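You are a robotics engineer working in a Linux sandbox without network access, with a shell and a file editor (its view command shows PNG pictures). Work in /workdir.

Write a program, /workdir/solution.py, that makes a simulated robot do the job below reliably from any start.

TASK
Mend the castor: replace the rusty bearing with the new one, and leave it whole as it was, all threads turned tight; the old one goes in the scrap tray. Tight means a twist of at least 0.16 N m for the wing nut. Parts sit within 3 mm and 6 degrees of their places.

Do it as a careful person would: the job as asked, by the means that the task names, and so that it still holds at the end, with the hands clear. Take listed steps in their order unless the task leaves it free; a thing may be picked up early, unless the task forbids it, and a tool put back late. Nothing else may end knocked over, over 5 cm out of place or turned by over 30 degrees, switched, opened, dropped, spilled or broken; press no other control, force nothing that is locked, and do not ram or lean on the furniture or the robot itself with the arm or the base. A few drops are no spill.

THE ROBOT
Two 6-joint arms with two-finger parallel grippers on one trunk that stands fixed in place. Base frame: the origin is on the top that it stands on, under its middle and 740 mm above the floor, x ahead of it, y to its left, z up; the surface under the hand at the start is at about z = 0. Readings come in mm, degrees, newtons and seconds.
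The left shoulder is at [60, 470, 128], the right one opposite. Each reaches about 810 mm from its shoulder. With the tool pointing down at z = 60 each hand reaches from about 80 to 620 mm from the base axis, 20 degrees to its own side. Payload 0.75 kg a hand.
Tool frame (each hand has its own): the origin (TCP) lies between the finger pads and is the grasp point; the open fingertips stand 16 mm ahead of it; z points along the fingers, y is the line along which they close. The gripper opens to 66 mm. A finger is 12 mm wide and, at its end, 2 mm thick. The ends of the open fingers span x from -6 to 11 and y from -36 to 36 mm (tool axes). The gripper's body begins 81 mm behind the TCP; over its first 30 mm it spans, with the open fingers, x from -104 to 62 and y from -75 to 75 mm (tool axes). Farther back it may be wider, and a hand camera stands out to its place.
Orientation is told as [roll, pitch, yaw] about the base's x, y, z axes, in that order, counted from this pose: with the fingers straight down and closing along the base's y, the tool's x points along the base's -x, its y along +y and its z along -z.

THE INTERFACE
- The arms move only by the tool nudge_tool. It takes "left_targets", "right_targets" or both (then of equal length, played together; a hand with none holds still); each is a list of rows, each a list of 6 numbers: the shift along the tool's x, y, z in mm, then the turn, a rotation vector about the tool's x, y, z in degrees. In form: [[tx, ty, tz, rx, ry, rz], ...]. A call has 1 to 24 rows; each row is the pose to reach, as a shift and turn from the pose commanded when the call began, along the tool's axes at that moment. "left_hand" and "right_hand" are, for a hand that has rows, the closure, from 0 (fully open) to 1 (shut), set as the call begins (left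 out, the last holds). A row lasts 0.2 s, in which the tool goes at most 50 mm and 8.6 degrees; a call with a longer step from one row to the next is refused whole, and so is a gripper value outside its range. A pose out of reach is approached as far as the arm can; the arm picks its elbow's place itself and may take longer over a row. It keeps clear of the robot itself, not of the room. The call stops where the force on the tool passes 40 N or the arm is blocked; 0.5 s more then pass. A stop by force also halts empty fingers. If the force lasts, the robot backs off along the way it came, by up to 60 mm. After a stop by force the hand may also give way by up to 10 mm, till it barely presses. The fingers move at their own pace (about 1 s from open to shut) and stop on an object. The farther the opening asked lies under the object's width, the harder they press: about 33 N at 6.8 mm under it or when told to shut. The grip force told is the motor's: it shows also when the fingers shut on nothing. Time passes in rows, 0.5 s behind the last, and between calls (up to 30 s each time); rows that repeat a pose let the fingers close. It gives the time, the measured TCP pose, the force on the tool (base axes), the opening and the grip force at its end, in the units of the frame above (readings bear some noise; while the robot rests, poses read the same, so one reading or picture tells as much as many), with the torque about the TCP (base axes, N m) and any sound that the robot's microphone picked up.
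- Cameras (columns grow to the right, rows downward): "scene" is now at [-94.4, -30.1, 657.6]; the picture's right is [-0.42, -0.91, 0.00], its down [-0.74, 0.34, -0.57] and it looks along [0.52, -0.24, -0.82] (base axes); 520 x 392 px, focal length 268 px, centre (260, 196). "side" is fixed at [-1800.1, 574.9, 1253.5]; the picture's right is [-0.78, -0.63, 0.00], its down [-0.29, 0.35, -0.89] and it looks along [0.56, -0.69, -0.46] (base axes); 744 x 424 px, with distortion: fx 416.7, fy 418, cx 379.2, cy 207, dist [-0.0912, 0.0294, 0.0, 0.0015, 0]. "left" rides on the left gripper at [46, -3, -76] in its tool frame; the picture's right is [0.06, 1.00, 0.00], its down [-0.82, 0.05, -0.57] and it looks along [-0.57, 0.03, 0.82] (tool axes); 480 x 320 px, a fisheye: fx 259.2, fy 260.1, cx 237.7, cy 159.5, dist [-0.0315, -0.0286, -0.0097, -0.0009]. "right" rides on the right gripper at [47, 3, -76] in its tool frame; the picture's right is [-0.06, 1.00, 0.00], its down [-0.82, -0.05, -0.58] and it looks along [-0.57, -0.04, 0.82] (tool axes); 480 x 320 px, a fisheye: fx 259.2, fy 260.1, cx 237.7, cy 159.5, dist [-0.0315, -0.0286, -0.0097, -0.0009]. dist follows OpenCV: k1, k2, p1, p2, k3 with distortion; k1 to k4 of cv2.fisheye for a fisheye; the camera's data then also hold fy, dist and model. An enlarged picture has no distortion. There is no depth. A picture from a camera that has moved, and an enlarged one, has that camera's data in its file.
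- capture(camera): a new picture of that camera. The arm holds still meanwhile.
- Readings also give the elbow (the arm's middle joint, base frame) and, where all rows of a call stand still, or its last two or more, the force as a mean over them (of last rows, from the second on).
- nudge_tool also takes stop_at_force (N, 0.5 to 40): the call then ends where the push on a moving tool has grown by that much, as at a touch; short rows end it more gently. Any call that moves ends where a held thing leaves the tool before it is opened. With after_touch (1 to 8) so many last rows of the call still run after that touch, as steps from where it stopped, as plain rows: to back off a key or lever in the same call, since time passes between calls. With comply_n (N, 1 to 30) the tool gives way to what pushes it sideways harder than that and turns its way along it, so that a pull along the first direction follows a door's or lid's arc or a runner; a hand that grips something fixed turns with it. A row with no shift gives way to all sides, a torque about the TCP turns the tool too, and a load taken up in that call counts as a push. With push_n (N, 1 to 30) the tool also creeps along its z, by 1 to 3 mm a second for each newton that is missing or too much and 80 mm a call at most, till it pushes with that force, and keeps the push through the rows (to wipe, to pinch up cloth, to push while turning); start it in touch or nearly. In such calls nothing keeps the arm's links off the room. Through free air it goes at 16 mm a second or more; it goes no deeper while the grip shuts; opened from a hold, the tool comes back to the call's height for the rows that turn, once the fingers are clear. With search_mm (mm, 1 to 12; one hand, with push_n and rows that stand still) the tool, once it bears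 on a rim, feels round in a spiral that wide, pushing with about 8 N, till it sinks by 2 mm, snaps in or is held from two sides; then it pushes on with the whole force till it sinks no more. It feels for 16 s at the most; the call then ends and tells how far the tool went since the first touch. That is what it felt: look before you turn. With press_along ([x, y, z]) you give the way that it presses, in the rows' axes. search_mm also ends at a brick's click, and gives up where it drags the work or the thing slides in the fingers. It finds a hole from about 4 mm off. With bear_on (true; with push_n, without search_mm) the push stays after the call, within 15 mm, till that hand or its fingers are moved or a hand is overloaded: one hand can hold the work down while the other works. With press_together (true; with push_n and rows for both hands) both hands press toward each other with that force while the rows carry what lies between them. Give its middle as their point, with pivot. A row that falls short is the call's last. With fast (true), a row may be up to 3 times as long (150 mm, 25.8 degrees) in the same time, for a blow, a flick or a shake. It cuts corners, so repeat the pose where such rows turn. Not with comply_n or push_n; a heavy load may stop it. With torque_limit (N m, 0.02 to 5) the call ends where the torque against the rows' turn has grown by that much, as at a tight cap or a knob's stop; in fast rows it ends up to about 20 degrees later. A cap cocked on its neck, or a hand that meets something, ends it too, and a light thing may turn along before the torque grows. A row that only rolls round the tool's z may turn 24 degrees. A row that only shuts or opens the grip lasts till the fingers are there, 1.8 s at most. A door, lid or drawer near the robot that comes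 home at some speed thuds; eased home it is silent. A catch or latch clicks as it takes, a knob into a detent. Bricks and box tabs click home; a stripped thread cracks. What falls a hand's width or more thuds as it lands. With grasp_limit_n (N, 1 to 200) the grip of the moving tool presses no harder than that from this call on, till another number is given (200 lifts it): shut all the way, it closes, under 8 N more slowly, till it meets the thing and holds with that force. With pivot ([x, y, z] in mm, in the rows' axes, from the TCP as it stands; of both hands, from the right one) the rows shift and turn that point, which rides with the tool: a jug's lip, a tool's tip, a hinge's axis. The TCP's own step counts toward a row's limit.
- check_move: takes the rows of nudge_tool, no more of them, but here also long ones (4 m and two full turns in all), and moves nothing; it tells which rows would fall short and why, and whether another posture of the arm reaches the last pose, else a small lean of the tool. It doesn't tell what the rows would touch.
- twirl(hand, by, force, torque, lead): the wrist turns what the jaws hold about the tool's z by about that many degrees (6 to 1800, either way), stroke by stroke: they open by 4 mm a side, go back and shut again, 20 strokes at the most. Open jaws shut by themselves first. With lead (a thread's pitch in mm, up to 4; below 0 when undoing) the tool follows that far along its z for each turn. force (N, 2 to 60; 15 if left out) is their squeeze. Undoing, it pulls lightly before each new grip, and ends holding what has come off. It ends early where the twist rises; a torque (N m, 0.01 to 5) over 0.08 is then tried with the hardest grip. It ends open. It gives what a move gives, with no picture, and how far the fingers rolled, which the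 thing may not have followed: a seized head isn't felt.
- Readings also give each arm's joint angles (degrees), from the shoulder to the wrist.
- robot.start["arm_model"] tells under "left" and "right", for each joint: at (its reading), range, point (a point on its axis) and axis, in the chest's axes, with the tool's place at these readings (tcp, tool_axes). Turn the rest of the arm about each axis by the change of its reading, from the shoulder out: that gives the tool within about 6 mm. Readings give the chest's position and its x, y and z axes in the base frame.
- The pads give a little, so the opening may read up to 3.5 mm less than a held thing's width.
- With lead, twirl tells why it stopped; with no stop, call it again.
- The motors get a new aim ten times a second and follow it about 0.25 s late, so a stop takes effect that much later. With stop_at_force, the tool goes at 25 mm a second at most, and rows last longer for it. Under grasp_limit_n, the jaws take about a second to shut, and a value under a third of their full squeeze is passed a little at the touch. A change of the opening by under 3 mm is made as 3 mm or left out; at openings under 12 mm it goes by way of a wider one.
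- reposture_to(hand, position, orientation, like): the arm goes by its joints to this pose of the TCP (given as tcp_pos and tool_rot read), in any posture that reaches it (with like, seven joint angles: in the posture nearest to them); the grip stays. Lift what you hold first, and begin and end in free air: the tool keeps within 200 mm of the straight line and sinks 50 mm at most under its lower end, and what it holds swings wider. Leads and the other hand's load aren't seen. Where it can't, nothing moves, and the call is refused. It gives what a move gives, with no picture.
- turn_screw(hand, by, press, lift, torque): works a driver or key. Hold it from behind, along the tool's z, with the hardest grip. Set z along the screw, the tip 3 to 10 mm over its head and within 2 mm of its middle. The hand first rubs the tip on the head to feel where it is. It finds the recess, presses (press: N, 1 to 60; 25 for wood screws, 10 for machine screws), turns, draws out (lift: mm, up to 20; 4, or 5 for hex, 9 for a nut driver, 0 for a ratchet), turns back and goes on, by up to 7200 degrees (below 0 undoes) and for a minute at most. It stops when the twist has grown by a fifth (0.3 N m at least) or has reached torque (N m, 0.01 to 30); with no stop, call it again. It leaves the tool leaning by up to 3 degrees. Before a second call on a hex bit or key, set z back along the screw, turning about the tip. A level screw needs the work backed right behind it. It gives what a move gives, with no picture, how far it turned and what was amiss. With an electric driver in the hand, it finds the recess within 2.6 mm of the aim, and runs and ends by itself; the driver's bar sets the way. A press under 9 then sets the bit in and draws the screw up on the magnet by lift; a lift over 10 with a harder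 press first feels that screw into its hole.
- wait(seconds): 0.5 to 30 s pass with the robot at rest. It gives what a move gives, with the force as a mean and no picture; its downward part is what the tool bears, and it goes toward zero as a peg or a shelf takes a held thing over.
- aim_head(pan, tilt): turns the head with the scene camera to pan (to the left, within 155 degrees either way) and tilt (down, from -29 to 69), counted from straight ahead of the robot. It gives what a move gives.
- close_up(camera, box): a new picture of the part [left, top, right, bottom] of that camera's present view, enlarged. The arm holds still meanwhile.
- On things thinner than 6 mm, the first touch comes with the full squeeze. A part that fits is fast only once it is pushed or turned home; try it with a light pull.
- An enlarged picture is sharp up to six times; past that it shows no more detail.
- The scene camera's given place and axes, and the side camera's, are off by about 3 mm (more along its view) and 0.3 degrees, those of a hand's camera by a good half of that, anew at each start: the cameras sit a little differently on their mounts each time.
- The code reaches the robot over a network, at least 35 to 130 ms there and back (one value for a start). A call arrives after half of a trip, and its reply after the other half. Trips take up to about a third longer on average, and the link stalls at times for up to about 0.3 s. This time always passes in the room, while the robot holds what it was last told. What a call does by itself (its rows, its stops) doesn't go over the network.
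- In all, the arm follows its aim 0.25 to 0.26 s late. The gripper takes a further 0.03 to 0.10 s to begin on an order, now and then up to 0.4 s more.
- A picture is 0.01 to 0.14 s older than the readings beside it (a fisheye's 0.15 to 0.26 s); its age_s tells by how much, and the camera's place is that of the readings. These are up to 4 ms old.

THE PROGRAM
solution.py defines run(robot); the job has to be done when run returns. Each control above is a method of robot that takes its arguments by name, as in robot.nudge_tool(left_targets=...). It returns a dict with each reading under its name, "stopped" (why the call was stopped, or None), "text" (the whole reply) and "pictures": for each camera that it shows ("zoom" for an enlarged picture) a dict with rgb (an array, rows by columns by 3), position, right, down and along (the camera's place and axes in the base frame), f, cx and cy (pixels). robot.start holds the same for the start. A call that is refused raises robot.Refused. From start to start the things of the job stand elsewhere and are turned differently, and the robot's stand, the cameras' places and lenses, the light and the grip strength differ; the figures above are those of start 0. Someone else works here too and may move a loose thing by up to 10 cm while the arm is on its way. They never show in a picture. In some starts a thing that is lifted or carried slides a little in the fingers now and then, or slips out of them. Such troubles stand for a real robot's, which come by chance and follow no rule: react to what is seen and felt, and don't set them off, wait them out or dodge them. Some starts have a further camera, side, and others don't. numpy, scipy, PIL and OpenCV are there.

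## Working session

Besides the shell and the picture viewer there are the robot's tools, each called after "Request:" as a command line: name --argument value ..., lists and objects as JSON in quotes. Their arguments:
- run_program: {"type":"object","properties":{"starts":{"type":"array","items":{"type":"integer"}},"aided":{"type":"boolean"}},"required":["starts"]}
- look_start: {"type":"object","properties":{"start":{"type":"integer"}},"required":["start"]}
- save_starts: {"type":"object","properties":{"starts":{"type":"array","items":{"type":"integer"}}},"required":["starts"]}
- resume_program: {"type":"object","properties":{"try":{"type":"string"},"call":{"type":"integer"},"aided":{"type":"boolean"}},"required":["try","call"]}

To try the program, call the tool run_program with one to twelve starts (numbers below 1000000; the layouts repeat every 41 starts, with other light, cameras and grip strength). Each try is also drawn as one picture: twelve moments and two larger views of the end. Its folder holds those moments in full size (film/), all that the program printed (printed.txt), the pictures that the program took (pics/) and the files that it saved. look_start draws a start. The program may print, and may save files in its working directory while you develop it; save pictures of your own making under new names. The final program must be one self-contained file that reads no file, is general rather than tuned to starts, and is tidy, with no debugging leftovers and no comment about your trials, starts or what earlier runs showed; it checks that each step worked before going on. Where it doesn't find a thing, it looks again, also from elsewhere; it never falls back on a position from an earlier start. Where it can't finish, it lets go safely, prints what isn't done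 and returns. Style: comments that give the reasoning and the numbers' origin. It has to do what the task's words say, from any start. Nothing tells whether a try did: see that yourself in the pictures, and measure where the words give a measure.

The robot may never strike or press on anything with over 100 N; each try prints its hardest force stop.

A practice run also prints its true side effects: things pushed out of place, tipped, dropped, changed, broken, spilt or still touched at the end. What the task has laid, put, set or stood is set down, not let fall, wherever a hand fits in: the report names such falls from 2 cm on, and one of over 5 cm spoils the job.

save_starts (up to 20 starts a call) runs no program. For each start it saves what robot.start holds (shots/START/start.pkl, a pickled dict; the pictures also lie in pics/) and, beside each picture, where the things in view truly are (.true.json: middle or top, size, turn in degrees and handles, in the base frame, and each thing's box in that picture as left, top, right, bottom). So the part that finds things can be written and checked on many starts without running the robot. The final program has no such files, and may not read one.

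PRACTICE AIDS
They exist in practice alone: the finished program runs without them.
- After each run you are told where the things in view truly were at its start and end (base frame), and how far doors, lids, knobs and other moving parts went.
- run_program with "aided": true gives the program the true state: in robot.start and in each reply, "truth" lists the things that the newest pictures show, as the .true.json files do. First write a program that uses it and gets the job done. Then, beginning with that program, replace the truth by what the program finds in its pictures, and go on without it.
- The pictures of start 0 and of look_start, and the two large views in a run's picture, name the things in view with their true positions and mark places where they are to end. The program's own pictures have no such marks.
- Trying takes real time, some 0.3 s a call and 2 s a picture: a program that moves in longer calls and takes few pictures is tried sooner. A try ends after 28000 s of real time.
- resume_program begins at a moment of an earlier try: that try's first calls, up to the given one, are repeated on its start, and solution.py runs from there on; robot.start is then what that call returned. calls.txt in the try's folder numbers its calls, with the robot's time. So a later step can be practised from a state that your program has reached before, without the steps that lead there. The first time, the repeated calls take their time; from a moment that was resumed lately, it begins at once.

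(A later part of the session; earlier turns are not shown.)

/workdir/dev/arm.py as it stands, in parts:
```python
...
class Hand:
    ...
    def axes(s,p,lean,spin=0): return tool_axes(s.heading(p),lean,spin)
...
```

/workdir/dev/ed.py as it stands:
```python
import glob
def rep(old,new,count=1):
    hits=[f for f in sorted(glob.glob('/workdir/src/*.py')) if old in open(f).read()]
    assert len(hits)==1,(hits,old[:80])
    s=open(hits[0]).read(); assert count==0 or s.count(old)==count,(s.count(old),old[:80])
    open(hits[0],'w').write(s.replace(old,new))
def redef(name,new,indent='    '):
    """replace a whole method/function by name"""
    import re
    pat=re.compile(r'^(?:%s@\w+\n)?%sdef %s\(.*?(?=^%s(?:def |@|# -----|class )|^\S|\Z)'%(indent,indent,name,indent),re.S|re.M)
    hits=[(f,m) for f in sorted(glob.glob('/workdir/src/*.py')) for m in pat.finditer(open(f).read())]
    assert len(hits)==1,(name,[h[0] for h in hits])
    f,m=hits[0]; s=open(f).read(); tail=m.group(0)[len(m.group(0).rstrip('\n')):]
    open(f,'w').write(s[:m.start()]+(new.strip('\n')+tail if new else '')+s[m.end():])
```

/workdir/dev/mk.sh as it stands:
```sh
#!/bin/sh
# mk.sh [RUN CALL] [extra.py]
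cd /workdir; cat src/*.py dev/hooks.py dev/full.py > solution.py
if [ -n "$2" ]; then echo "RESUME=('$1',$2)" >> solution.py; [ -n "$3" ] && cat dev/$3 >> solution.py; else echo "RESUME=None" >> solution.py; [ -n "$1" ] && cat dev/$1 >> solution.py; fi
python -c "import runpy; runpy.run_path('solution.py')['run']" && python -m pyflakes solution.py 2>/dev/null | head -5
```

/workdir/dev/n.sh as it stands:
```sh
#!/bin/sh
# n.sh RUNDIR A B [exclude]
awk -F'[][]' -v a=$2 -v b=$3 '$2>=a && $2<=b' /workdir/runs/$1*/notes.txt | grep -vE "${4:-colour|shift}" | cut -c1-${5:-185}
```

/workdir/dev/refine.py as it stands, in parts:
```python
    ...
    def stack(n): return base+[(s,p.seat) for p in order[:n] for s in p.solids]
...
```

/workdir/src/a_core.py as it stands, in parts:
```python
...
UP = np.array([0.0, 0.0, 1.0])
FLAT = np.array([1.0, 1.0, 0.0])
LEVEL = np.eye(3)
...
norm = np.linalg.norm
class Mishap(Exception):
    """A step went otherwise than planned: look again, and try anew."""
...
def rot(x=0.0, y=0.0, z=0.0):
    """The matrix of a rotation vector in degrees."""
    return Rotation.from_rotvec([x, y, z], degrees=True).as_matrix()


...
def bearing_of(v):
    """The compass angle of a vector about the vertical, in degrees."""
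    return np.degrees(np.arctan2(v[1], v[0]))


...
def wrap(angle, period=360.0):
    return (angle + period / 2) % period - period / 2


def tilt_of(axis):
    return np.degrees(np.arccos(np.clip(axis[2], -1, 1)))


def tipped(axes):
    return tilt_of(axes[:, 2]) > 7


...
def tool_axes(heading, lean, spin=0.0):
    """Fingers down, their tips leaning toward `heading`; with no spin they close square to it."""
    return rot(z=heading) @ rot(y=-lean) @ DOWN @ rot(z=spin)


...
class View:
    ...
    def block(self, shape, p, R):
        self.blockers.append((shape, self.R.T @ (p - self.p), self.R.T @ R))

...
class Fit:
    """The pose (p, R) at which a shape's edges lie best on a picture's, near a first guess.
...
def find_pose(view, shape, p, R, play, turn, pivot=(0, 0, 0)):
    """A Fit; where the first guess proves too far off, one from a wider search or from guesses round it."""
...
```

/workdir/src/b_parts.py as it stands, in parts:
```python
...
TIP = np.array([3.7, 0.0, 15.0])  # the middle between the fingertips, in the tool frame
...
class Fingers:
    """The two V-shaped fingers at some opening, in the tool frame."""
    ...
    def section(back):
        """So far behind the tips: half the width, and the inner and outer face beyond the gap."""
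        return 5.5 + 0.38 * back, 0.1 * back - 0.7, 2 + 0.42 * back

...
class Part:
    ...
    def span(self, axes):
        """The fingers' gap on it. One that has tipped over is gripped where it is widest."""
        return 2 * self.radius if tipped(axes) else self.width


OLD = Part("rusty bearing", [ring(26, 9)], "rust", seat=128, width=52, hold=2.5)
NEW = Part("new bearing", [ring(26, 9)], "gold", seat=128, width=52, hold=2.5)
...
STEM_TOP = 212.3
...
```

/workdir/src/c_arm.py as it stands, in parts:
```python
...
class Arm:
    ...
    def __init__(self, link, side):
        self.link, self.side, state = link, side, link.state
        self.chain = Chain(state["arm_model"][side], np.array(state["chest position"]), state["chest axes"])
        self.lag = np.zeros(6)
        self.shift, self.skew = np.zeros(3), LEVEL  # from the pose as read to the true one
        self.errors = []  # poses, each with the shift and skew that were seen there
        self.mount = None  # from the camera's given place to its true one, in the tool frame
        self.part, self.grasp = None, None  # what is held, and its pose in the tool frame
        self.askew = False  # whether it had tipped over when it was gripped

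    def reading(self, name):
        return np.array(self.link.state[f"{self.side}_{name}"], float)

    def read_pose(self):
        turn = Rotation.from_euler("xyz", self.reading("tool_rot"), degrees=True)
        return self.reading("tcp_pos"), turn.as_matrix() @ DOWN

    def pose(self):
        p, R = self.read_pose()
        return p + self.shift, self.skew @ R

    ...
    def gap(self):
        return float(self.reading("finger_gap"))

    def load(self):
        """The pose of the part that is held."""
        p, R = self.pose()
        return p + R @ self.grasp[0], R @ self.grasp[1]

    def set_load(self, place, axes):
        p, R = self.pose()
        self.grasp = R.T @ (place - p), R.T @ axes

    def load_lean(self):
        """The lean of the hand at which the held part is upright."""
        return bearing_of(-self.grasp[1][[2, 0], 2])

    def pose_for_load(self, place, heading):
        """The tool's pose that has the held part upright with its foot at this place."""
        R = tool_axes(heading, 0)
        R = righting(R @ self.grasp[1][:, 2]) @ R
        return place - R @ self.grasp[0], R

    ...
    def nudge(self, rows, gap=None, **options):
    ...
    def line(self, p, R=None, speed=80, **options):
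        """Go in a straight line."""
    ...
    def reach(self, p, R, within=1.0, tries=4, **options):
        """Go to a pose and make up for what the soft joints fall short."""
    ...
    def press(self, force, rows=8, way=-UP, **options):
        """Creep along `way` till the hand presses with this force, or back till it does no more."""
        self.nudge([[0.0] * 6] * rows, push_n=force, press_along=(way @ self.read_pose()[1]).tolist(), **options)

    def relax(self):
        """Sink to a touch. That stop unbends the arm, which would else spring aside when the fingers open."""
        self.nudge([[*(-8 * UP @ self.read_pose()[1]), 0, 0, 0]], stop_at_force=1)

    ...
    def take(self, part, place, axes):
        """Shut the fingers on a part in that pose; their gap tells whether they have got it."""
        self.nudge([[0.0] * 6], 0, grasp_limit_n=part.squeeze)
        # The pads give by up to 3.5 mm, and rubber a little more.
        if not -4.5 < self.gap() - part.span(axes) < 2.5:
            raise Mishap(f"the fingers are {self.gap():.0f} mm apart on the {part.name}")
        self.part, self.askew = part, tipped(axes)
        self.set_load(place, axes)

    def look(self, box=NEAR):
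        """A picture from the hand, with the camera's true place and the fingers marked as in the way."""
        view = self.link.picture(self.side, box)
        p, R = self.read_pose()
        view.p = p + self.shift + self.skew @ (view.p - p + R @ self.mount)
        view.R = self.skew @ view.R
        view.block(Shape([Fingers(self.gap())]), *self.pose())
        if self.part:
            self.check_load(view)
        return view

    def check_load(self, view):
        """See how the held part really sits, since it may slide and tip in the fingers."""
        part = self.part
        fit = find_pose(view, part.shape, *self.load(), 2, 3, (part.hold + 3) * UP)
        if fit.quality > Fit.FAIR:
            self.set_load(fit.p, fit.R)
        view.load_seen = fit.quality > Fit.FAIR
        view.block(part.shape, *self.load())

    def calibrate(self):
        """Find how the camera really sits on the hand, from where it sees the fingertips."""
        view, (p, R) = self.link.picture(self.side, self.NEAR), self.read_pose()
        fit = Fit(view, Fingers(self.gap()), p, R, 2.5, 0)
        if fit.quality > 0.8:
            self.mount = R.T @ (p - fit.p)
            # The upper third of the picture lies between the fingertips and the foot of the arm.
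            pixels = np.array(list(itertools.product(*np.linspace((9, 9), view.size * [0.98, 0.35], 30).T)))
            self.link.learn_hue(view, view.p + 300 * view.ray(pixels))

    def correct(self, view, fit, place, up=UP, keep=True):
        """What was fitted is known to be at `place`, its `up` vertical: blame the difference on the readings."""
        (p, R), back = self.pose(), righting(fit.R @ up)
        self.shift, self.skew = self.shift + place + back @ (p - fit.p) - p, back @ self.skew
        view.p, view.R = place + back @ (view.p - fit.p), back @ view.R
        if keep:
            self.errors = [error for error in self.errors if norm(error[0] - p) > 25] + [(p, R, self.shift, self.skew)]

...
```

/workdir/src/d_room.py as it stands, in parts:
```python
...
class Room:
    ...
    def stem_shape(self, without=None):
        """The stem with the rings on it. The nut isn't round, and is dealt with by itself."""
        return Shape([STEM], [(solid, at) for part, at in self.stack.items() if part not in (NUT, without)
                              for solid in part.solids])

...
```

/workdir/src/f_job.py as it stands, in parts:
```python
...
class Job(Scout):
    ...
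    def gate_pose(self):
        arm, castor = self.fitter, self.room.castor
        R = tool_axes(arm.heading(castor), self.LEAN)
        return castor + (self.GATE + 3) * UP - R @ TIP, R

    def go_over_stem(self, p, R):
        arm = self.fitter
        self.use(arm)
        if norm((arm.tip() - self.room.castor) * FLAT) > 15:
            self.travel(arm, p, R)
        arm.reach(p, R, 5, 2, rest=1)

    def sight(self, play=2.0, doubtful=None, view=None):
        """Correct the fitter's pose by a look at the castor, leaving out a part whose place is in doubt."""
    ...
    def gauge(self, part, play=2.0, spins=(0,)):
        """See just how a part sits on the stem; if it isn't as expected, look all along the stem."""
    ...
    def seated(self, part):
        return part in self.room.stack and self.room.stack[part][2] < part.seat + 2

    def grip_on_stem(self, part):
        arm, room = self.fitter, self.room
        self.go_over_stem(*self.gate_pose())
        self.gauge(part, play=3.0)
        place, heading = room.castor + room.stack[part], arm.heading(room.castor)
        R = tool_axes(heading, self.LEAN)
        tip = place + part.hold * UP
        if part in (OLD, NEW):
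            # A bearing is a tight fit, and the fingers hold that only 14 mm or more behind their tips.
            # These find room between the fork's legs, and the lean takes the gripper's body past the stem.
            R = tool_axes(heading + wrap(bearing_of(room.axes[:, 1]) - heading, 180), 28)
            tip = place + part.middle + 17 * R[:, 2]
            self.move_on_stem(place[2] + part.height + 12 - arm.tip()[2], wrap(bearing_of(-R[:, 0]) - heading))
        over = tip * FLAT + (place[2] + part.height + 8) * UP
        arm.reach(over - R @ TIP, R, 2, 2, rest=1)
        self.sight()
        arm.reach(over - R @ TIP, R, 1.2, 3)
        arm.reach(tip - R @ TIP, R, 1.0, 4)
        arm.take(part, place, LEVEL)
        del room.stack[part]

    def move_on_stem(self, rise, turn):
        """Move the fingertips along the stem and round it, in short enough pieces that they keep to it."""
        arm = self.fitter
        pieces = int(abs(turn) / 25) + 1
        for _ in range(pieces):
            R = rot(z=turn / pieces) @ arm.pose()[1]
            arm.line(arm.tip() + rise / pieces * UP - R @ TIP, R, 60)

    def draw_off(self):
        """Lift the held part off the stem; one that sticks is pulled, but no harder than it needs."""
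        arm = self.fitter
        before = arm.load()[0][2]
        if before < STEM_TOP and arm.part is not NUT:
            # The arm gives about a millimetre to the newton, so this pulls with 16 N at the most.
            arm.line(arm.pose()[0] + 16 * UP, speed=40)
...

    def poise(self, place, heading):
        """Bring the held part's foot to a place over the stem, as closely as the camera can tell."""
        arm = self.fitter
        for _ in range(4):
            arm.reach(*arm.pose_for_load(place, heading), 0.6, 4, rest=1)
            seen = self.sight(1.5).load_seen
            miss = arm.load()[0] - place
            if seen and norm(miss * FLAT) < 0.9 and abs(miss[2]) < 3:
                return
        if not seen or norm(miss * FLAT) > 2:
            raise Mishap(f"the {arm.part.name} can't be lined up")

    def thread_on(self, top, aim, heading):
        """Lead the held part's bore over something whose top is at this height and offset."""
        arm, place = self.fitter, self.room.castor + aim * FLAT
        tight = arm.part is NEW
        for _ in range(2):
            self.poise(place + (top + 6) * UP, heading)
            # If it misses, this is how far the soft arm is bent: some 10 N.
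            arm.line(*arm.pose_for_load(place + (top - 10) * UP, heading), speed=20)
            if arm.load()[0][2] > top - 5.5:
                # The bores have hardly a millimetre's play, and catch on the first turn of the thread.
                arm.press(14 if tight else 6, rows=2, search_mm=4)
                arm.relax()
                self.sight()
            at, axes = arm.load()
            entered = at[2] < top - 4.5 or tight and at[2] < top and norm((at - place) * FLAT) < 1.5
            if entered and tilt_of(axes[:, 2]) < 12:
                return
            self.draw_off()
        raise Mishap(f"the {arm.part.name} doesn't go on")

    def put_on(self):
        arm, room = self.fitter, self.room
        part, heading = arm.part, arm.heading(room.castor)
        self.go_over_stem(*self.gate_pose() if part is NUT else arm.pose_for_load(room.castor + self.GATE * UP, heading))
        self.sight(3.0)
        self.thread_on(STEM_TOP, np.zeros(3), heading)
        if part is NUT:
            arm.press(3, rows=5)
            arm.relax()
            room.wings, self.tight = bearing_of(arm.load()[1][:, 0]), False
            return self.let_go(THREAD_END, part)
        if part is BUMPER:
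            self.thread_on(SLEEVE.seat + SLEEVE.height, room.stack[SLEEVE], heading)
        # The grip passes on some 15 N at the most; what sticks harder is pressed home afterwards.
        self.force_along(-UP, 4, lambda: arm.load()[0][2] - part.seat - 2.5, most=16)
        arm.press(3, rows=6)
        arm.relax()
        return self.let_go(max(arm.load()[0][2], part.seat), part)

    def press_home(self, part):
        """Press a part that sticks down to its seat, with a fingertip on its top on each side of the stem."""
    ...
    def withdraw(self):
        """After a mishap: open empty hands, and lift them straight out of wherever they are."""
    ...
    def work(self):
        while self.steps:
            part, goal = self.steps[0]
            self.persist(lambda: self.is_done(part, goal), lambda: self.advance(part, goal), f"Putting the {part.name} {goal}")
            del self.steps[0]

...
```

```bash
cd /workdir; cp -r src dev/src_bak3; cat > /tmp/e.py <<'E'
from ed import *
rep('''        # The pads give by up to 3.5 mm, and rubber a little more.
        if not -4.5 < self.gap() - part.span(axes) < 2.5:
            raise Mishap(f"the fingers are {self.gap():.0f} mm apart on the {part.name}")
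        self.part, self.askew = part, tipped(axes)
        self.set_load(place, axes)
''','''        # The fingers part toward their roots; their pads give by up to 3.5 mm, and rubber a little more.
        parting = max(Fingers.section((self.tip() - place - axes @ part.waist) @ self.pose()[1][:, 2])[1], 0)
        if not -4.5 < self.gap() + 2 * parting - part.span(axes) < 2.5 + 2 * parting:
            raise Mishap(f"the fingers are {self.gap():.0f} mm apart on the {part.name}")
        self.part, self.askew = part, tipped(axes)
        self.set_load(place, axes)
''')
redef('grip_on_stem','''
    def grip_on_stem(self, part):
        arm, room = self.fitter, self.room
        self.go_over_stem(*self.gate_pose())
        cocked = self.gauge(part, play=3.0).R
        place, heading = room.castor + room.stack[part], arm.heading(room.castor)
        R = tool_axes(heading, self.LEAN)
        tip = place + part.hold * UP
        if part in (OLD, NEW):
            # A bearing is a tight fit, and the fingers hold that only 14 mm or more behind their tips.
            # These find room between the fork's legs, and the lean takes the gripper's body past the stem.
            R = tool_axes(heading + wrap(bearing_of(room.axes[:, 1]) - heading, 180), 28)
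            tip = place + part.middle + 17 * R[:, 2]
            self.move_on_stem(place[2] + part.height + 12 - arm.tip()[2], wrap(bearing_of(-R[:, 0]) - heading))
        over = tip * FLAT + (place[2] + part.height + 8) * UP
        arm.reach(over - R @ TIP, R, 2, 2, rest=1)
        if self.seated(part) and part not in (OLD, NEW):
            self.sight()
        else:
            self.sight_ring(part, LEVEL if self.seated(part) else cocked)
        arm.reach(over - R @ TIP, R, 1.2, 3)
        arm.reach(tip - R @ TIP, R, 1.0, 4)
        arm.take(part, place, LEVEL)
        del room.stack[part]

    def sight_ring(self, part, axes):
        """Like sight, by one ring alone: from close by, little else of the castor shows its outline."""
        arm, room = self.fitter, self.room
        view, place = arm.look(), room.castor + room.stack[part]
        view.block(room.stem_shape(without=part), room.castor, LEVEL)
        fit = find_pose(view, part.shape, place, axes, 3, [1, 1, 0], part.middle)
        if fit.quality < Fit.FAIR:
            raise Mishap(f"the {part.name} isn't under the hand")
        arm.correct(view, fit, place, axes[2])
''')
E
cd dev; PYTHONPATH=$PYTHONPATH:. python /tmp/e.py; cat > x_twist.py <<'E'
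def main(J):
    arm=J.fitter; J.grip_on_stem(OLD)
    arm.line(arm.pose()[0]+8*UP,speed=40)
    def twist(force,amp,n=16):
        p,R=arm.pose(); Rr=arm.read_pose()[1]; ax=UP@R; piv=R.T@(arm.load()[0]+OLD.middle-p)
        rows=[[0,0,0,*(ax*amp*s)] for s in ([.5,1,.5,0,-.5,-1,-.5,0]*3)[:n]]
        arm.nudge(rows,push_n=force,press_along=ax.tolist(),pivot=piv.tolist())
        print('twist',force,amp,arm.tip(),arm.gap(),arm.reading('contact_force'),arm.reading('ft_torque')[2])
    print('start',arm.tip(),arm.gap())
    arm.press(14,14,UP); print('plain14',arm.tip(),arm.gap(),arm.reading('contact_force'))
    twist(14,12); arm.look(); print(arm.load()[0])
    twist(14,16); arm.look(); print(arm.load()[0])
    arm.press(18,14,UP); print('plain18',arm.tip(),arm.gap(),arm.reading('contact_force'))
    twist(18,16); arm.look(); print(arm.load()[0])
    twist(18,16); arm.look(); print(arm.load()[0])
    twist(22,16); arm.look(); print(arm.load()[0])
E
./mk.sh 062_start119 273 x_twist.py
```

```text
(no output)
```

Request:
resume_program --try "062_start119" --call 273 --aided true

```text
start 119: the program ran to its end; ended at 475 s after 29 calls; force stops 0; side effects: castor ring old is still touched; picture: runs/063_start119/film.png
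truly, at the start (base frame, mm): new bearing middle [462.0, 69.0, 5.0], turned -108.0 degrees; top race middle [350.0, 70.0, 141.0], turned -90.0 degrees; dust cover middle [350.0, 70.0, 151.0], turned -90.0 degrees; red bumper middle [350.0, 70.0, 168.0], turned -90.0 degrees; thick washer middle [350.0, 70.0, 190.0], turned -90.0 degrees; wing nut middle [350.0, 70.0, 206.0], turned -90.0 degrees; rusty bearing middle [350.0, 70.0, 133.0], turned -90.0 degrees; castor scrap top [330.0, -230.0, 4.0], turned -90.0 degrees; valve ball middle [410.0, -650.0, 44.0], turned -90.0 degrees; green pump head middle [277.0, -660.0, 14.0], turned -90.0 degrees; pump spring middle [410.0, -705.0, 34.0], turned -90.0 degrees; scrap tray middle [330.0, -230.0, 14.0], turned -90.0 degrees; leaflet middle [564.0, -254.0, 133.0], turned -84.0 degrees; screw collar middle [290.0, -745.0, 14.0], turned -90.0 degrees; draining block middle [410.0, -735.0, 20.0], turned -90.0 degrees; pump plunger middle [410.0, -760.0, 41.0], turned -90.0 degrees
truly, at the end (base frame, mm): new bearing middle [462.0, 69.0, 5.0], turned -108.0 degrees; top race middle [458.0, 271.0, 4.0], turned -66.0 degrees; dust cover middle [143.0, 33.0, 6.0], turned -130.0 degrees; steel sleeve middle [158.0, 140.0, 15.0], turned -93.0 degrees; red bumper middle [276.0, 197.0, 11.0], turned -86.0 degrees; thick washer middle [219.0, 80.0, 3.0], turned -101.0 degrees; wing nut middle [382.0, 198.0, 12.0], turned 167.0 degrees; rusty bearing middle [345.0, 63.0, 340.0], turned -103.0 degrees; castor scrap top [330.0, -230.0, 4.0], turned -90.0 degrees; scrap tray middle [330.0, -230.0, 14.0], turned -90.0 degrees; leaflet middle [564.0, -254.0, 133.0], turned -84.0 degrees; green pump head middle [277.0, -660.0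, 14.0], turned -90.0 degrees; valve ball middle [410.0, -650.0, 44.0], turned -90.0 degrees
start [359.4  66.9 116.1] 48.2
plain14 [359.1  67.1 116.3] 48.2 [  2.2   3.7 -20.4]
twist 14 12 [356.3  68.1 133.3] 48.4 [  2.5   6.8 -25.2] -0.26
[350.8  68.1 143.6]
twist 14 16 [351.3  68.3 166.6] 50.4 [ -0.2  10.9 -27. ] -0.26
[351.7  67.8 172.6]
plain18 [351.3  68.4 167.1] 50.4 [ -0.6  11.8 -28.1]
twist 18 16 [348.7  68.9 239. ] 50.3 [-3.4 11.7 -5.9] -0.17
[348.8  69.  244.9]
twist 18 16 [342.8  65.1 320. ] 50.3 [ -5.5  15.8 -12. ] -0.16
[343.   64.7 326.2]
twist 22 16 [344.4  65.5 328.3] 50.3 [-1.6  6.8 -5. ] -0.18
[344.4  65.1 334.1]
left [('rusty bearing', 'in the scrap tray')] calls 302 pics 7 real 57 cpu 2
```

```bash
cd /workdir; grep -n "def sight_ring" src/*.py; grep -n "parting" src/*.py | head -3; cat > /tmp/e.py <<'E'
from ed import *
redef('check_load','''
    def check_load(self, view):
        """See how the held part really sits, since it may slide in the fingers, or pivot between them."""
        part, (place, axes) = self.part, self.load()
        pinch = (part.hold + 3) * UP
        fit = find_pose(view, part.shape, place, axes, 2, 3, pinch)
        for angle in (15, -15, 30, -30, 45, -45, 60, -60):
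            if fit.quality < Fit.GOOD:
                turned = rot(*angle * self.pose()[1][:, 1]) @ axes
                rough = Fit(view, part.shape, place + (axes - turned) @ pinch, turned, 3, 6, pinch)
                fine = Fit(view, part.shape, rough.p, rough.R, 2, 3, pinch)
                fit = fine if fine.quality > max(fit.quality, Fit.FAIR) + 0.08 else fit
        view.load_seen = fit.quality > Fit.FAIR
        if view.load_seen:
            self.set_load(fit.p, fit.R)
            self.askew |= abs(self.load_lean() - self.grip_lean) > 18
        view.block(part.shape, *self.load())
''')
rep('''        self.askew = False  # whether it had tipped over when it was gripped
''','''        self.grip_lean = 0.0  # see load_lean: what that was when the part was gripped
        self.askew = False  # whether the part had tipped over by then, or has pivoted since
''')
rep('''        self.part, self.askew = part, tipped(axes)
        self.set_load(place, axes)
''','''        self.set_load(place, axes)
        self.part, self.askew, self.grip_lean = part, tipped(axes), self.load_lean()
''')
redef('poise','''
    def poise(self, place, heading):
        """Bring the held part's foot to a place over the stem, as closely as the camera can tell."""
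        arm = self.fitter
        for _ in range(4):
            arm.reach(*arm.pose_for_load(place, heading), 0.6, 4, rest=1)
            self.check_grip(1.5)
            miss = arm.load()[0] - place
            if norm(miss * FLAT) < 0.9 and abs(miss[2]) < 3:
                return
        if norm(miss * FLAT) > 2:
            raise Mishap(f"the {arm.part.name} can't be lined up")

    def check_grip(self, play=2.0):
        """Sight the castor, and make sure that the held part still sits square in the fingers."""
        arm = self.fitter
        if not any(self.sight(play).load_seen for _ in range(2)):
            arm.askew = True
        if arm.askew:
            raise Mishap(f"the {arm.part.name} has turned in the fingers")
''')
redef('thread_on','''
    def thread_on(self, top, aim, heading):
        """Lead the held part's bore over something whose top is at this height and offset."""
        arm, place = self.fitter, self.room.castor + aim * FLAT
        tight = arm.part is NEW
        for _ in range(3):
            self.poise(place + (top + 6) * UP, heading)
            # If it misses, this is how far the soft arm is bent: some 10 N.
            arm.line(*arm.pose_for_load(place + (top - 10) * UP, heading), speed=20)
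            # The bores have hardly a millimetre's play, and catch on the first turn of the thread.
            # If the arm has strayed by more than its chamfer, though, a push would only tip the part.
            if arm.load()[0][2] > top - 5.5 and norm((arm.load()[0] - place) * FLAT) < 2.6:
                arm.press(14 if tight else 6, rows=2, search_mm=4)
                arm.relax()
                self.check_grip()
            at, axes = arm.load()
            entered = at[2] < top - 4.5 or tight and at[2] < top and norm((at - place) * FLAT) < 1.5
            if entered and tilt_of(axes[:, 2]) < 12:
                return
            self.draw_off()
        raise Mishap(f"the {arm.part.name} doesn't go on")
''')
rep('''        self.sight(3.0)
        self.thread_on(STEM_TOP, np.zeros(3), heading)
''','''        self.check_grip(3.0)
        self.thread_on(STEM_TOP, np.zeros(3), heading)
''')
rep('''        arm.press(3, rows=6)
        arm.relax()
        return self.let_go''','''        arm.press(3, rows=6)
        arm.relax()
        if arm.load()[0][2] > STEM_TOP - 12:
            self.check_grip()  # so near the top, the stem doesn't keep it from tipping
        return self.let_go''')
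E
cd dev; PYTHONPATH=$PYTHONPATH:. python /tmp/e.py; cd ..; grep -h "check_load" runs/06[0-2]_*/notes.txt | grep -oE "(bearing|race|cover|sleeve|bumper|washer|nut) q [0-9.]+" | awk '{n[$1]++; if($3<0.52)a[$1]++; else if($3<0.65)b[$1]++} END{for(k in n) print k,n[k],"<.52:",a[k]+0,"<.65:",b[k]+0}'; grep -h -B12 "can't be lined up" runs/06[0-2]_*/notes.txt | grep -E "check_load|MISHAP" | cut -c1-170 | head -20
```

```text
src/f_job.py:322:    def sight_ring(self, part, axes):
src/c_arm.py:261:        parting = max(Fingers.section((self.tip() - place - axes @ part.waist) @ self.pose()[1][:, 2])[1], 0)
src/c_arm.py:262:        if not -4.5 < self.gap() + 2 * parting - part.span(axes) < 2.5 + 2 * parting:
washer 88 <.52: 3 <.65: 7
nut 67 <.52: 4 <.65: 7
race 70 <.52: 0 <.65: 0
bumper 108 <.52: 1 <.65: 0
bearing 77 <.52: 2 <.65: 0
cover 76 <.52: 1 <.65: 0
sleeve 118 <.52: 3 <.65: 34
[591]   fit 103 check_load<sight red bumper q 0.76 moved [-0.1 -0.1 -0.2  0.   0.1  0. ] p [397.5  68.4 191.2] tilt 0.8 TRUE [400.0, 71.0, 203.0] 189.00 -91.00 3
[596]   fit 104 check_load<sight red bumper q 0.74 moved [ 0.1 -0.1 -0.2  0.   0.1 -0. ] p [397.7  66.9 195.5] tilt 1.0 TRUE [400.0, 70.0, 207.0] 194.00 -91.00 4
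[596] !! MISHAP the red bumper can't be lined up poise<thread_on<put_on<advance
```

```bash
cd /workdir; for d in runs/06[0-2]_*; do grep "check_load" $d/notes.txt | awk -v d=$d '{k=$3; for(i=1;i<=NF;i++) if($i=="q") q=$(i+1); if(!(k in b)||q>b[k]){b[k]=q; l[k]=$0}} END{for(k in b) if(b[k]<0.58) print substr(d,10), l[k]}'; done | sed -E 's/moved \[[^]]*\] //; s/ +/ /g' | cut -c1-160
```

```text
start4 [157] fit 24 check_load<check_ground wing nut q 0.37 p [392.8 192.4 71.6] tilt 1.6 yaw -41 TRUE [394.0, 193.0, 85.0] 71.00 172.00 4
start122 [328] fit 62 check_load<sight new bearing q 0.28 p [306.4 20.5 202. ] tilt 3.6 TRUE [301.0, 18.0, 211.0] 189.00 -112.00 29
start87 [201] fit 37 check_load<shed steel sleeve q 0.54 p [301.1 -24.5 170.3] tilt 1.3 TRUE [300.0, -29.0, 187.0] 171.00 -93.00 2
start91 [461] fit 84 check_load<sight dust cover q 0.09 p [401.7 66.4 207.9] tilt 0.6 TRUE [402.0, 66.0, 213.0] 181.00 -107.00 41
```

```bash
cd /workdir/dev; cat > x_piv.py <<'E'
def main(J):
    try: J.check_grip()
    except Mishap as m: print(m); J.withdraw()
    J.steps=J.steps[:1]; J.work()
E
cat > x_one.py <<'E'
def main(J):
    J.steps=J.steps[:1]; J.work()
E
./mk.sh 062_start119 299 x_one.py
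```

```text
(no output)
```

Request:
resume_program --try "062_start119" --call 299 --aided true

```text
start 119: the program ran to its end; ended at 569 s after 56 calls; force stops 0; side effects: none; picture: runs/064_start119/film.png
truly, at the start (base frame, mm): new bearing middle [462.0, 69.0, 5.0], turned -108.0 degrees; top race middle [350.0, 70.0, 141.0], turned -90.0 degrees; dust cover middle [350.0, 70.0, 151.0], turned -90.0 degrees; red bumper middle [350.0, 70.0, 168.0], turned -90.0 degrees; thick washer middle [350.0, 70.0, 190.0], turned -90.0 degrees; wing nut middle [350.0, 70.0, 206.0], turned -90.0 degrees; rusty bearing middle [350.0, 70.0, 133.0], turned -90.0 degrees; castor scrap top [330.0, -230.0, 4.0], turned -90.0 degrees; valve ball middle [410.0, -650.0, 44.0], turned -90.0 degrees; green pump head middle [277.0, -660.0, 14.0], turned -90.0 degrees; pump spring middle [410.0, -705.0, 34.0], turned -90.0 degrees; scrap tray middle [330.0, -230.0, 14.0], turned -90.0 degrees; leaflet middle [564.0, -254.0, 133.0], turned -84.0 degrees; screw collar middle [290.0, -745.0, 14.0], turned -90.0 degrees; draining block middle [410.0, -735.0, 20.0], turned -90.0 degrees; pump plunger middle [410.0, -760.0, 41.0], turned -90.0 degrees
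truly, at the end (base frame, mm): new bearing middle [462.0, 69.0, 5.0], turned -108.0 degrees; top race middle [458.0, 271.0, 4.0], turned -66.0 degrees; dust cover middle [143.0, 33.0, 6.0], turned -130.0 degrees; steel sleeve middle [158.0, 140.0, 15.0], turned -93.0 degrees; red bumper middle [276.0, 197.0, 11.0], turned -86.0 degrees; thick washer middle [219.0, 80.0, 3.0], turned -101.0 degrees; wing nut middle [382.0, 198.0, 12.0], turned 167.0 degrees; rusty bearing middle [330.0, -228.0, 9.0], turned -147.0 degrees; castor scrap top [331.0, -230.0, 4.0], turned -90.0 degrees; scrap tray middle [331.0, -230.0, 14.0], turned -90.0 degrees; leaflet middle [564.0, -254.0, 133.0], turned -84.0 degrees; rupee tile middle [235.0, 515.0, 29.0], turned -90.0 degrees; letter o tile middle [320.0, 515.0, 29.0], turned -90.0 degrees; letter y tile middle [235.0, 585.0, 29.0], turned -90.0 degrees; figure nine tile middle [320.0, 585.0, 29.0], turned -90.0 degrees; tile stand middle [320.0, 585.0, 8.0], turned -90.0 degrees
left [] calls 355 pics 9 real 95 cpu 2
```

```bash
cd /workdir/dev; ./mk.sh 062_start122 309 x_piv.py
```

```text
(no output)
```

Request:
resume_program --try "062_start122" --call 327 --aided true

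```text
start 122: the program ran to its end; ended at 736 s after 113 calls; force stops 0; side effects: none; picture: runs/065_start122/film.png
truly, at the start (base frame, mm): new bearing middle [48.0, -116.0, 5.0], turned 149.0 degrees; top race middle [300.0, 20.0, 141.0], turned -90.0 degrees; dust cover middle [300.0, 20.0, 151.0], turned -90.0 degrees; red bumper middle [300.0, 20.0, 168.0], turned -90.0 degrees; thick washer middle [300.0, 20.0, 190.0], turned -90.0 degrees; wing nut middle [300.0, 20.0, 206.0], turned -90.0 degrees; rusty bearing middle [300.0, 20.0, 133.0], turned -90.0 degrees; castor scrap top [280.0, -280.0, 4.0], turned -90.0 degrees; letter o tile middle [270.0, 465.0, 29.0], turned -90.0 degrees; figure nine tile middle [270.0, 535.0, 29.0], turned -90.0 degrees; figure one tile middle [355.0, 535.0, 29.0], turned -90.0 degrees; rupee tile middle [185.0, 465.0, 29.0], turned -90.0 degrees; letter y tile middle [185.0, 535.0, 29.0], turned -90.0 degrees; letter i tile middle [270.0, 605.0, 29.0], turned -90.0 degrees; leaflet middle [505.0, -167.0, 133.0], turned -85.0 degrees; tile stand middle [270.0, 535.0, 8.0], turned -90.0 degrees
truly, at the end (base frame, mm): new bearing middle [300.0, 20.0, 133.0], turned -78.0 degrees; top race middle [345.0, 235.0, 4.0], turned -64.0 degrees; dust cover middle [90.0, 102.0, 6.0], turned -110.0 degrees; steel sleeve middle [404.0, 176.0, 15.0], turned -66.0 degrees; red bumper middle [196.0, 130.0, 11.0], turned -100.0 degrees; thick washer middle [164.0, 25.0, 3.0], turned -109.0 degrees; wing nut middle [303.0, 150.0, 12.0], turned 135.0 degrees; rusty bearing middle [278.0, -279.0, 9.0], turned -160.0 degrees; castor scrap top [280.0, -280.0, 4.0], turned -90.0 degrees; leaflet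 middle [505.0, -167.0, 133.0], turned -85.0 degrees; scrap tray middle [280.0, -280.0, 14.0], turned -90.0 degrees; valve ball middle [360.0, -700.0, 44.0], turned -90.0 degrees; green pump head middle [227.0, -710.0, 14.0], turned -90.0 degrees
the new bearing has turned in the fingers
Putting the new bearing on the castor: the new bearing has left the fingers
Putting the new bearing on the castor: the new bearing isn't under the hand
left [] calls 422 pics 29 real 201 cpu 30
```

```bash
cd /workdir/dev; ./mk.sh 062_start91 434 x_piv.py
```

```text
(no output)
```

Request:
resume_program --try "062_start91" --call 460 --aided true

```text
start 91: the program ran to its end; ended at 979 s after 117 calls; force stops 1, the hardest at 40 N; side effects: none; picture: runs/066_start91/film.png
truly, at the start (base frame, mm): new bearing middle [246.0, 31.0, 5.0], turned 128.0 degrees; top race middle [400.0, 70.0, 141.0], turned -90.0 degrees; dust cover middle [400.0, 70.0, 151.0], turned -90.0 degrees; red bumper middle [400.0, 70.0, 168.0], turned -90.0 degrees; thick washer middle [400.0, 70.0, 190.0], turned -90.0 degrees; wing nut middle [400.0, 70.0, 206.0], turned -90.0 degrees; rusty bearing middle [400.0, 70.0, 133.0], turned -90.0 degrees; castor scrap top [287.0, -211.0, 4.0], turned 179.0 degrees; rupee tile middle [285.0, 515.0, 29.0], turned -90.0 degrees; letter o tile middle [370.0, 515.0, 29.0], turned -90.0 degrees; letter y tile middle [285.0, 585.0, 29.0], turned -90.0 degrees; figure nine tile middle [370.0, 585.0, 29.0], turned -90.0 degrees; tile stand middle [370.0, 585.0, 8.0], turned -90.0 degrees; letter p tile middle [285.0, 655.0, 29.0], turned -90.0 degrees; figure one tile middle [455.0, 585.0, 29.0], turned -90.0 degrees; letter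 i tile middle [370.0, 655.0, 29.0], turned -90.0 degrees
truly, at the end (base frame, mm): new bearing middle [400.0, 69.0, 133.0], turned 142.0 degrees; top race middle [400.0, 70.0, 141.0], turned -92.0 degrees; dust cover middle [400.0, 70.0, 151.0], turned -57.0 degrees; steel sleeve middle [186.0, 149.0, 15.0], turned -113.0 degrees; red bumper middle [469.0, 266.0, 11.0], turned -69.0 degrees; thick washer middle [287.0, 162.0, 3.0], turned -94.0 degrees; wing nut middle [393.0, 210.0, 12.0], turned 141.0 degrees; rusty bearing middle [283.0, -211.0, 9.0], turned 37.0 degrees; castor scrap top [287.0, -211.0, 4.0], turned 179.0 degrees; scrap tray middle [287.0, -211.0, 14.0], turned 179.0 degrees; leaflet middle [573.0, -265.0, 133.0], turned -96.0 degrees; green pump head middle [327.0, -660.0, 14.0], turned -90.0 degrees; valve ball middle [460.0, -650.0, 44.0], turned -90.0 degrees
the dust cover has turned in the fingers
Putting the dust cover on the castor: nudge_tool was refused: row 1 steps farther than a row can; nothing moved
Putting the dust cover on the castor: the dust cover can't be lined up
Putting the dust cover on the castor: the dust cover has turned in the fingers
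left [] calls 550 pics 28 real 239 cpu 25
```

```bash
cd /workdir; dev/n.sh 065_start122 0 340 "colour|shift|trim<|identify|find_tray" 200 | sed -E 's/Tz [-0-9.]* //; s/moved \[[^]]*\] //; s/ +/ /g' | head -50; echo; grep -nE "MISHAP|STEP|STOP" runs/066_start91/notes.txt | cut -c1-170 | head -30
```

```text
[310] fit 0 check_load<sight new bearing q 0.25 p [307.9 23.7 196.3] tilt 3.0 TRUE [301.0, 18.0, 211.0] 189.00 -112.00 29
[310] fit 0 check_load<sight new bearing q 0.63 p [306.9 25.5 203.1] tilt 18.1 TRUE [301.0, 18.0, 211.0] 189.00 -112.00 29
[310] fit 0 check_load<sight new bearing q 0.56 p [307.4 25.9 202.7] tilt 17.1 TRUE [301.0, 18.0, 211.0] 189.00 -112.00 29
[310] fit 0 check_load<sight new bearing q 0.84 p [304.3 24.9 199.8] tilt 25.5 TRUE [301.0, 18.0, 211.0] 189.00 -112.00 29
[310] fit 0 check_load<sight new bearing q 0.86 p [304.2 25. 199.8] tilt 25.5 TRUE [301.0, 18.0, 211.0] 189.00 -112.00 29
[310] fit 0 sight<check_grip Turned q 0.50 p [306.5 19.6 0. ] tilt 0.1
[310] fit 0 sight<check_grip Turned q 0.59 p [304.7 26.4 -0. ] tilt 0.3
[310] fit 0 sight<check_grip Turned q 0.61 p [304.5 26.9 -0. ] tilt 0.3
[310] !! MISHAP the new bearing has turned in the fingers check_grip<main<run
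[311] l line<draw_off 4 tip [302.9 16.9 201.1] F [ 1. -2. -17.] gap 49.50 j7 -5 
[312] l press<force_along 6 tip [302.5 17.3 219.6] F [ 2. -1. -6.] gap 49.50 j7 -5 14
[313] l line<reach 4 tip [303.8 18.3 237. ] F [ 0. -2. -6.] gap 49.50 j7 -4 
[313] == STEP new bearing held -> on the castor t 530 cpu 4
[314] l swing<travel 22 tip [452.5 67.7 217.3] F [-1. 0. 0.] gap 49.50 j7 -57 
[315] l swing<travel 17 tip [455.1 269.7 78.2] F [ 0. -0. 2.] gap 49.50 j7 -83 
[316] fit 1 check_load<check_ground new bearing q 0.94 p [450.4 268.7 76.2] tilt 21.6 TRUE [451.0, 250.0, 86.0] 69.00 -39.00 20
[317] l line<reach 6 tip [458. 270.9 21.3] F [ 1. -1. 4.] gap 49.50 j7 -64 
[318] l press<set_down 8 tip [459.1 269.5 7.6] F [-1. 2. 6.] gap 49.50 j7 -60 3
[319] l open<set_down 1 tip [458.2 269.6 5.3] F [ 1. -1. 3.] gap 63.60 j7 -58 
[320] l line<set_down 8 tip [457.1 271.1 62.7] F [ 1. -0. -6.] gap 63.60 j7 -77 
[321] l open<set_down 1 tip [457.3 271. 63. ] F [ 1. 0. -8.] gap 63.60 j7 -77 
[322] l swing<travel 22 tip [386. 144.8 296.9] F [ 0. -2. -4.] gap 63.60 j7 -37 
[323] l swing<travel 23 tip [239.3 377.8 307.3] F [ 1. -1. -4.] gap 63.60 j7 -2 
[327] == STEP new bearing lying -> on the castor t 574 cpu 21
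[328] l swing<travel 17 tip [454.4 250.4 63. ] F [-7. 4. 0.] gap 63.60 j7 -3 
[329] fit 5 spot_lying<pick_up new bearing q 0.88 p [459.5 248.8 2.2] tilt 1.6 TRUE [453.0, 247.0, 5.0] 0.00 -39.00 0
[330] l line<reach 7 tip [453.5 244.3 19.2] F [ 1. -2. 4.] gap 63.60 j7 -5 
[332] fit 6 pick_up<advance new bearing q 0.91 p [454.4 248.9 0.3] tilt 0.2 TRUE [453.0, 247.0, 5.0] 0.00 -39.00 0
[336] l line<reach 4 tip [456.1 246.4 4.4] F [ 0. -2. 4.] gap 63.60 j7 -6 
[339] l take<pick_up 1 tip [456.2 250.1 2.9] F [-3. 4. 1.] gap 50.70 j7 -7 
[340] STOP stopped in row 6 (left hand): the held thing left the tool; the commanded pose is now the measured one
[340] !! MISHAP the new bearing has left the fingers line<pick_up<advance<persist
[340] l line<pick_up 6 tip [451.9 251.6 58.1] F [-4. 2. -2.] gap 0.00 j7 -5 

6:[435] !! MISHAP the dust cover has turned in the fingers check_grip<main<run
9:[437] == STEP dust cover held -> on the castor t 774 cpu 4
21:[448] !! MISHAP nudge_tool was refused: row 1 steps farther than a row can; nothing moved swing<travel<go_home<head_views
23:[448] == STEP dust cover lost -> on the castor t 808 cpu 12
33:[454] == STEP dust cover lying -> on the castor t 817 cpu 14
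44:[461] == STEP dust cover held -> on the castor t 830 cpu 15
78:[484] !! MISHAP the dust cover can't be lined up poise<thread_on<put_on<advance
80:[485] == STEP dust cover held -> on the castor t 861 cpu 16
104:[501] STOP stopped in row 2 (left hand): it sank and bears again, or is held from two sides; the commanded pose is now the measured one
106:[502] STOP stopped in row 1 (left hand): the force on the tool changed by as much as was asked; the commanded pose now lies on the row's line, as far along as the too
112:[503] !! MISHAP the dust cover has turned in the fingers check_grip<thread_on<put_on<advance
117:[506] == STEP dust cover held -> on the castor t 890 cpu 20
136:[521] == STEP dust cover lying -> on the castor t 916 cpu 24
151:[532] == STEP dust cover held -> on the castor t 935 cpu 24
167:[544] STOP stopped in row 1 (left hand): the force on the tool changed by as much as was asked; the commanded pose now lies on the row's line, as far along as the too
175:[547] STOP stopped in row 1 (left hand): the force on the tool changed by as much as was asked; the commanded pose now lies on the row's line, as far along as the too
```

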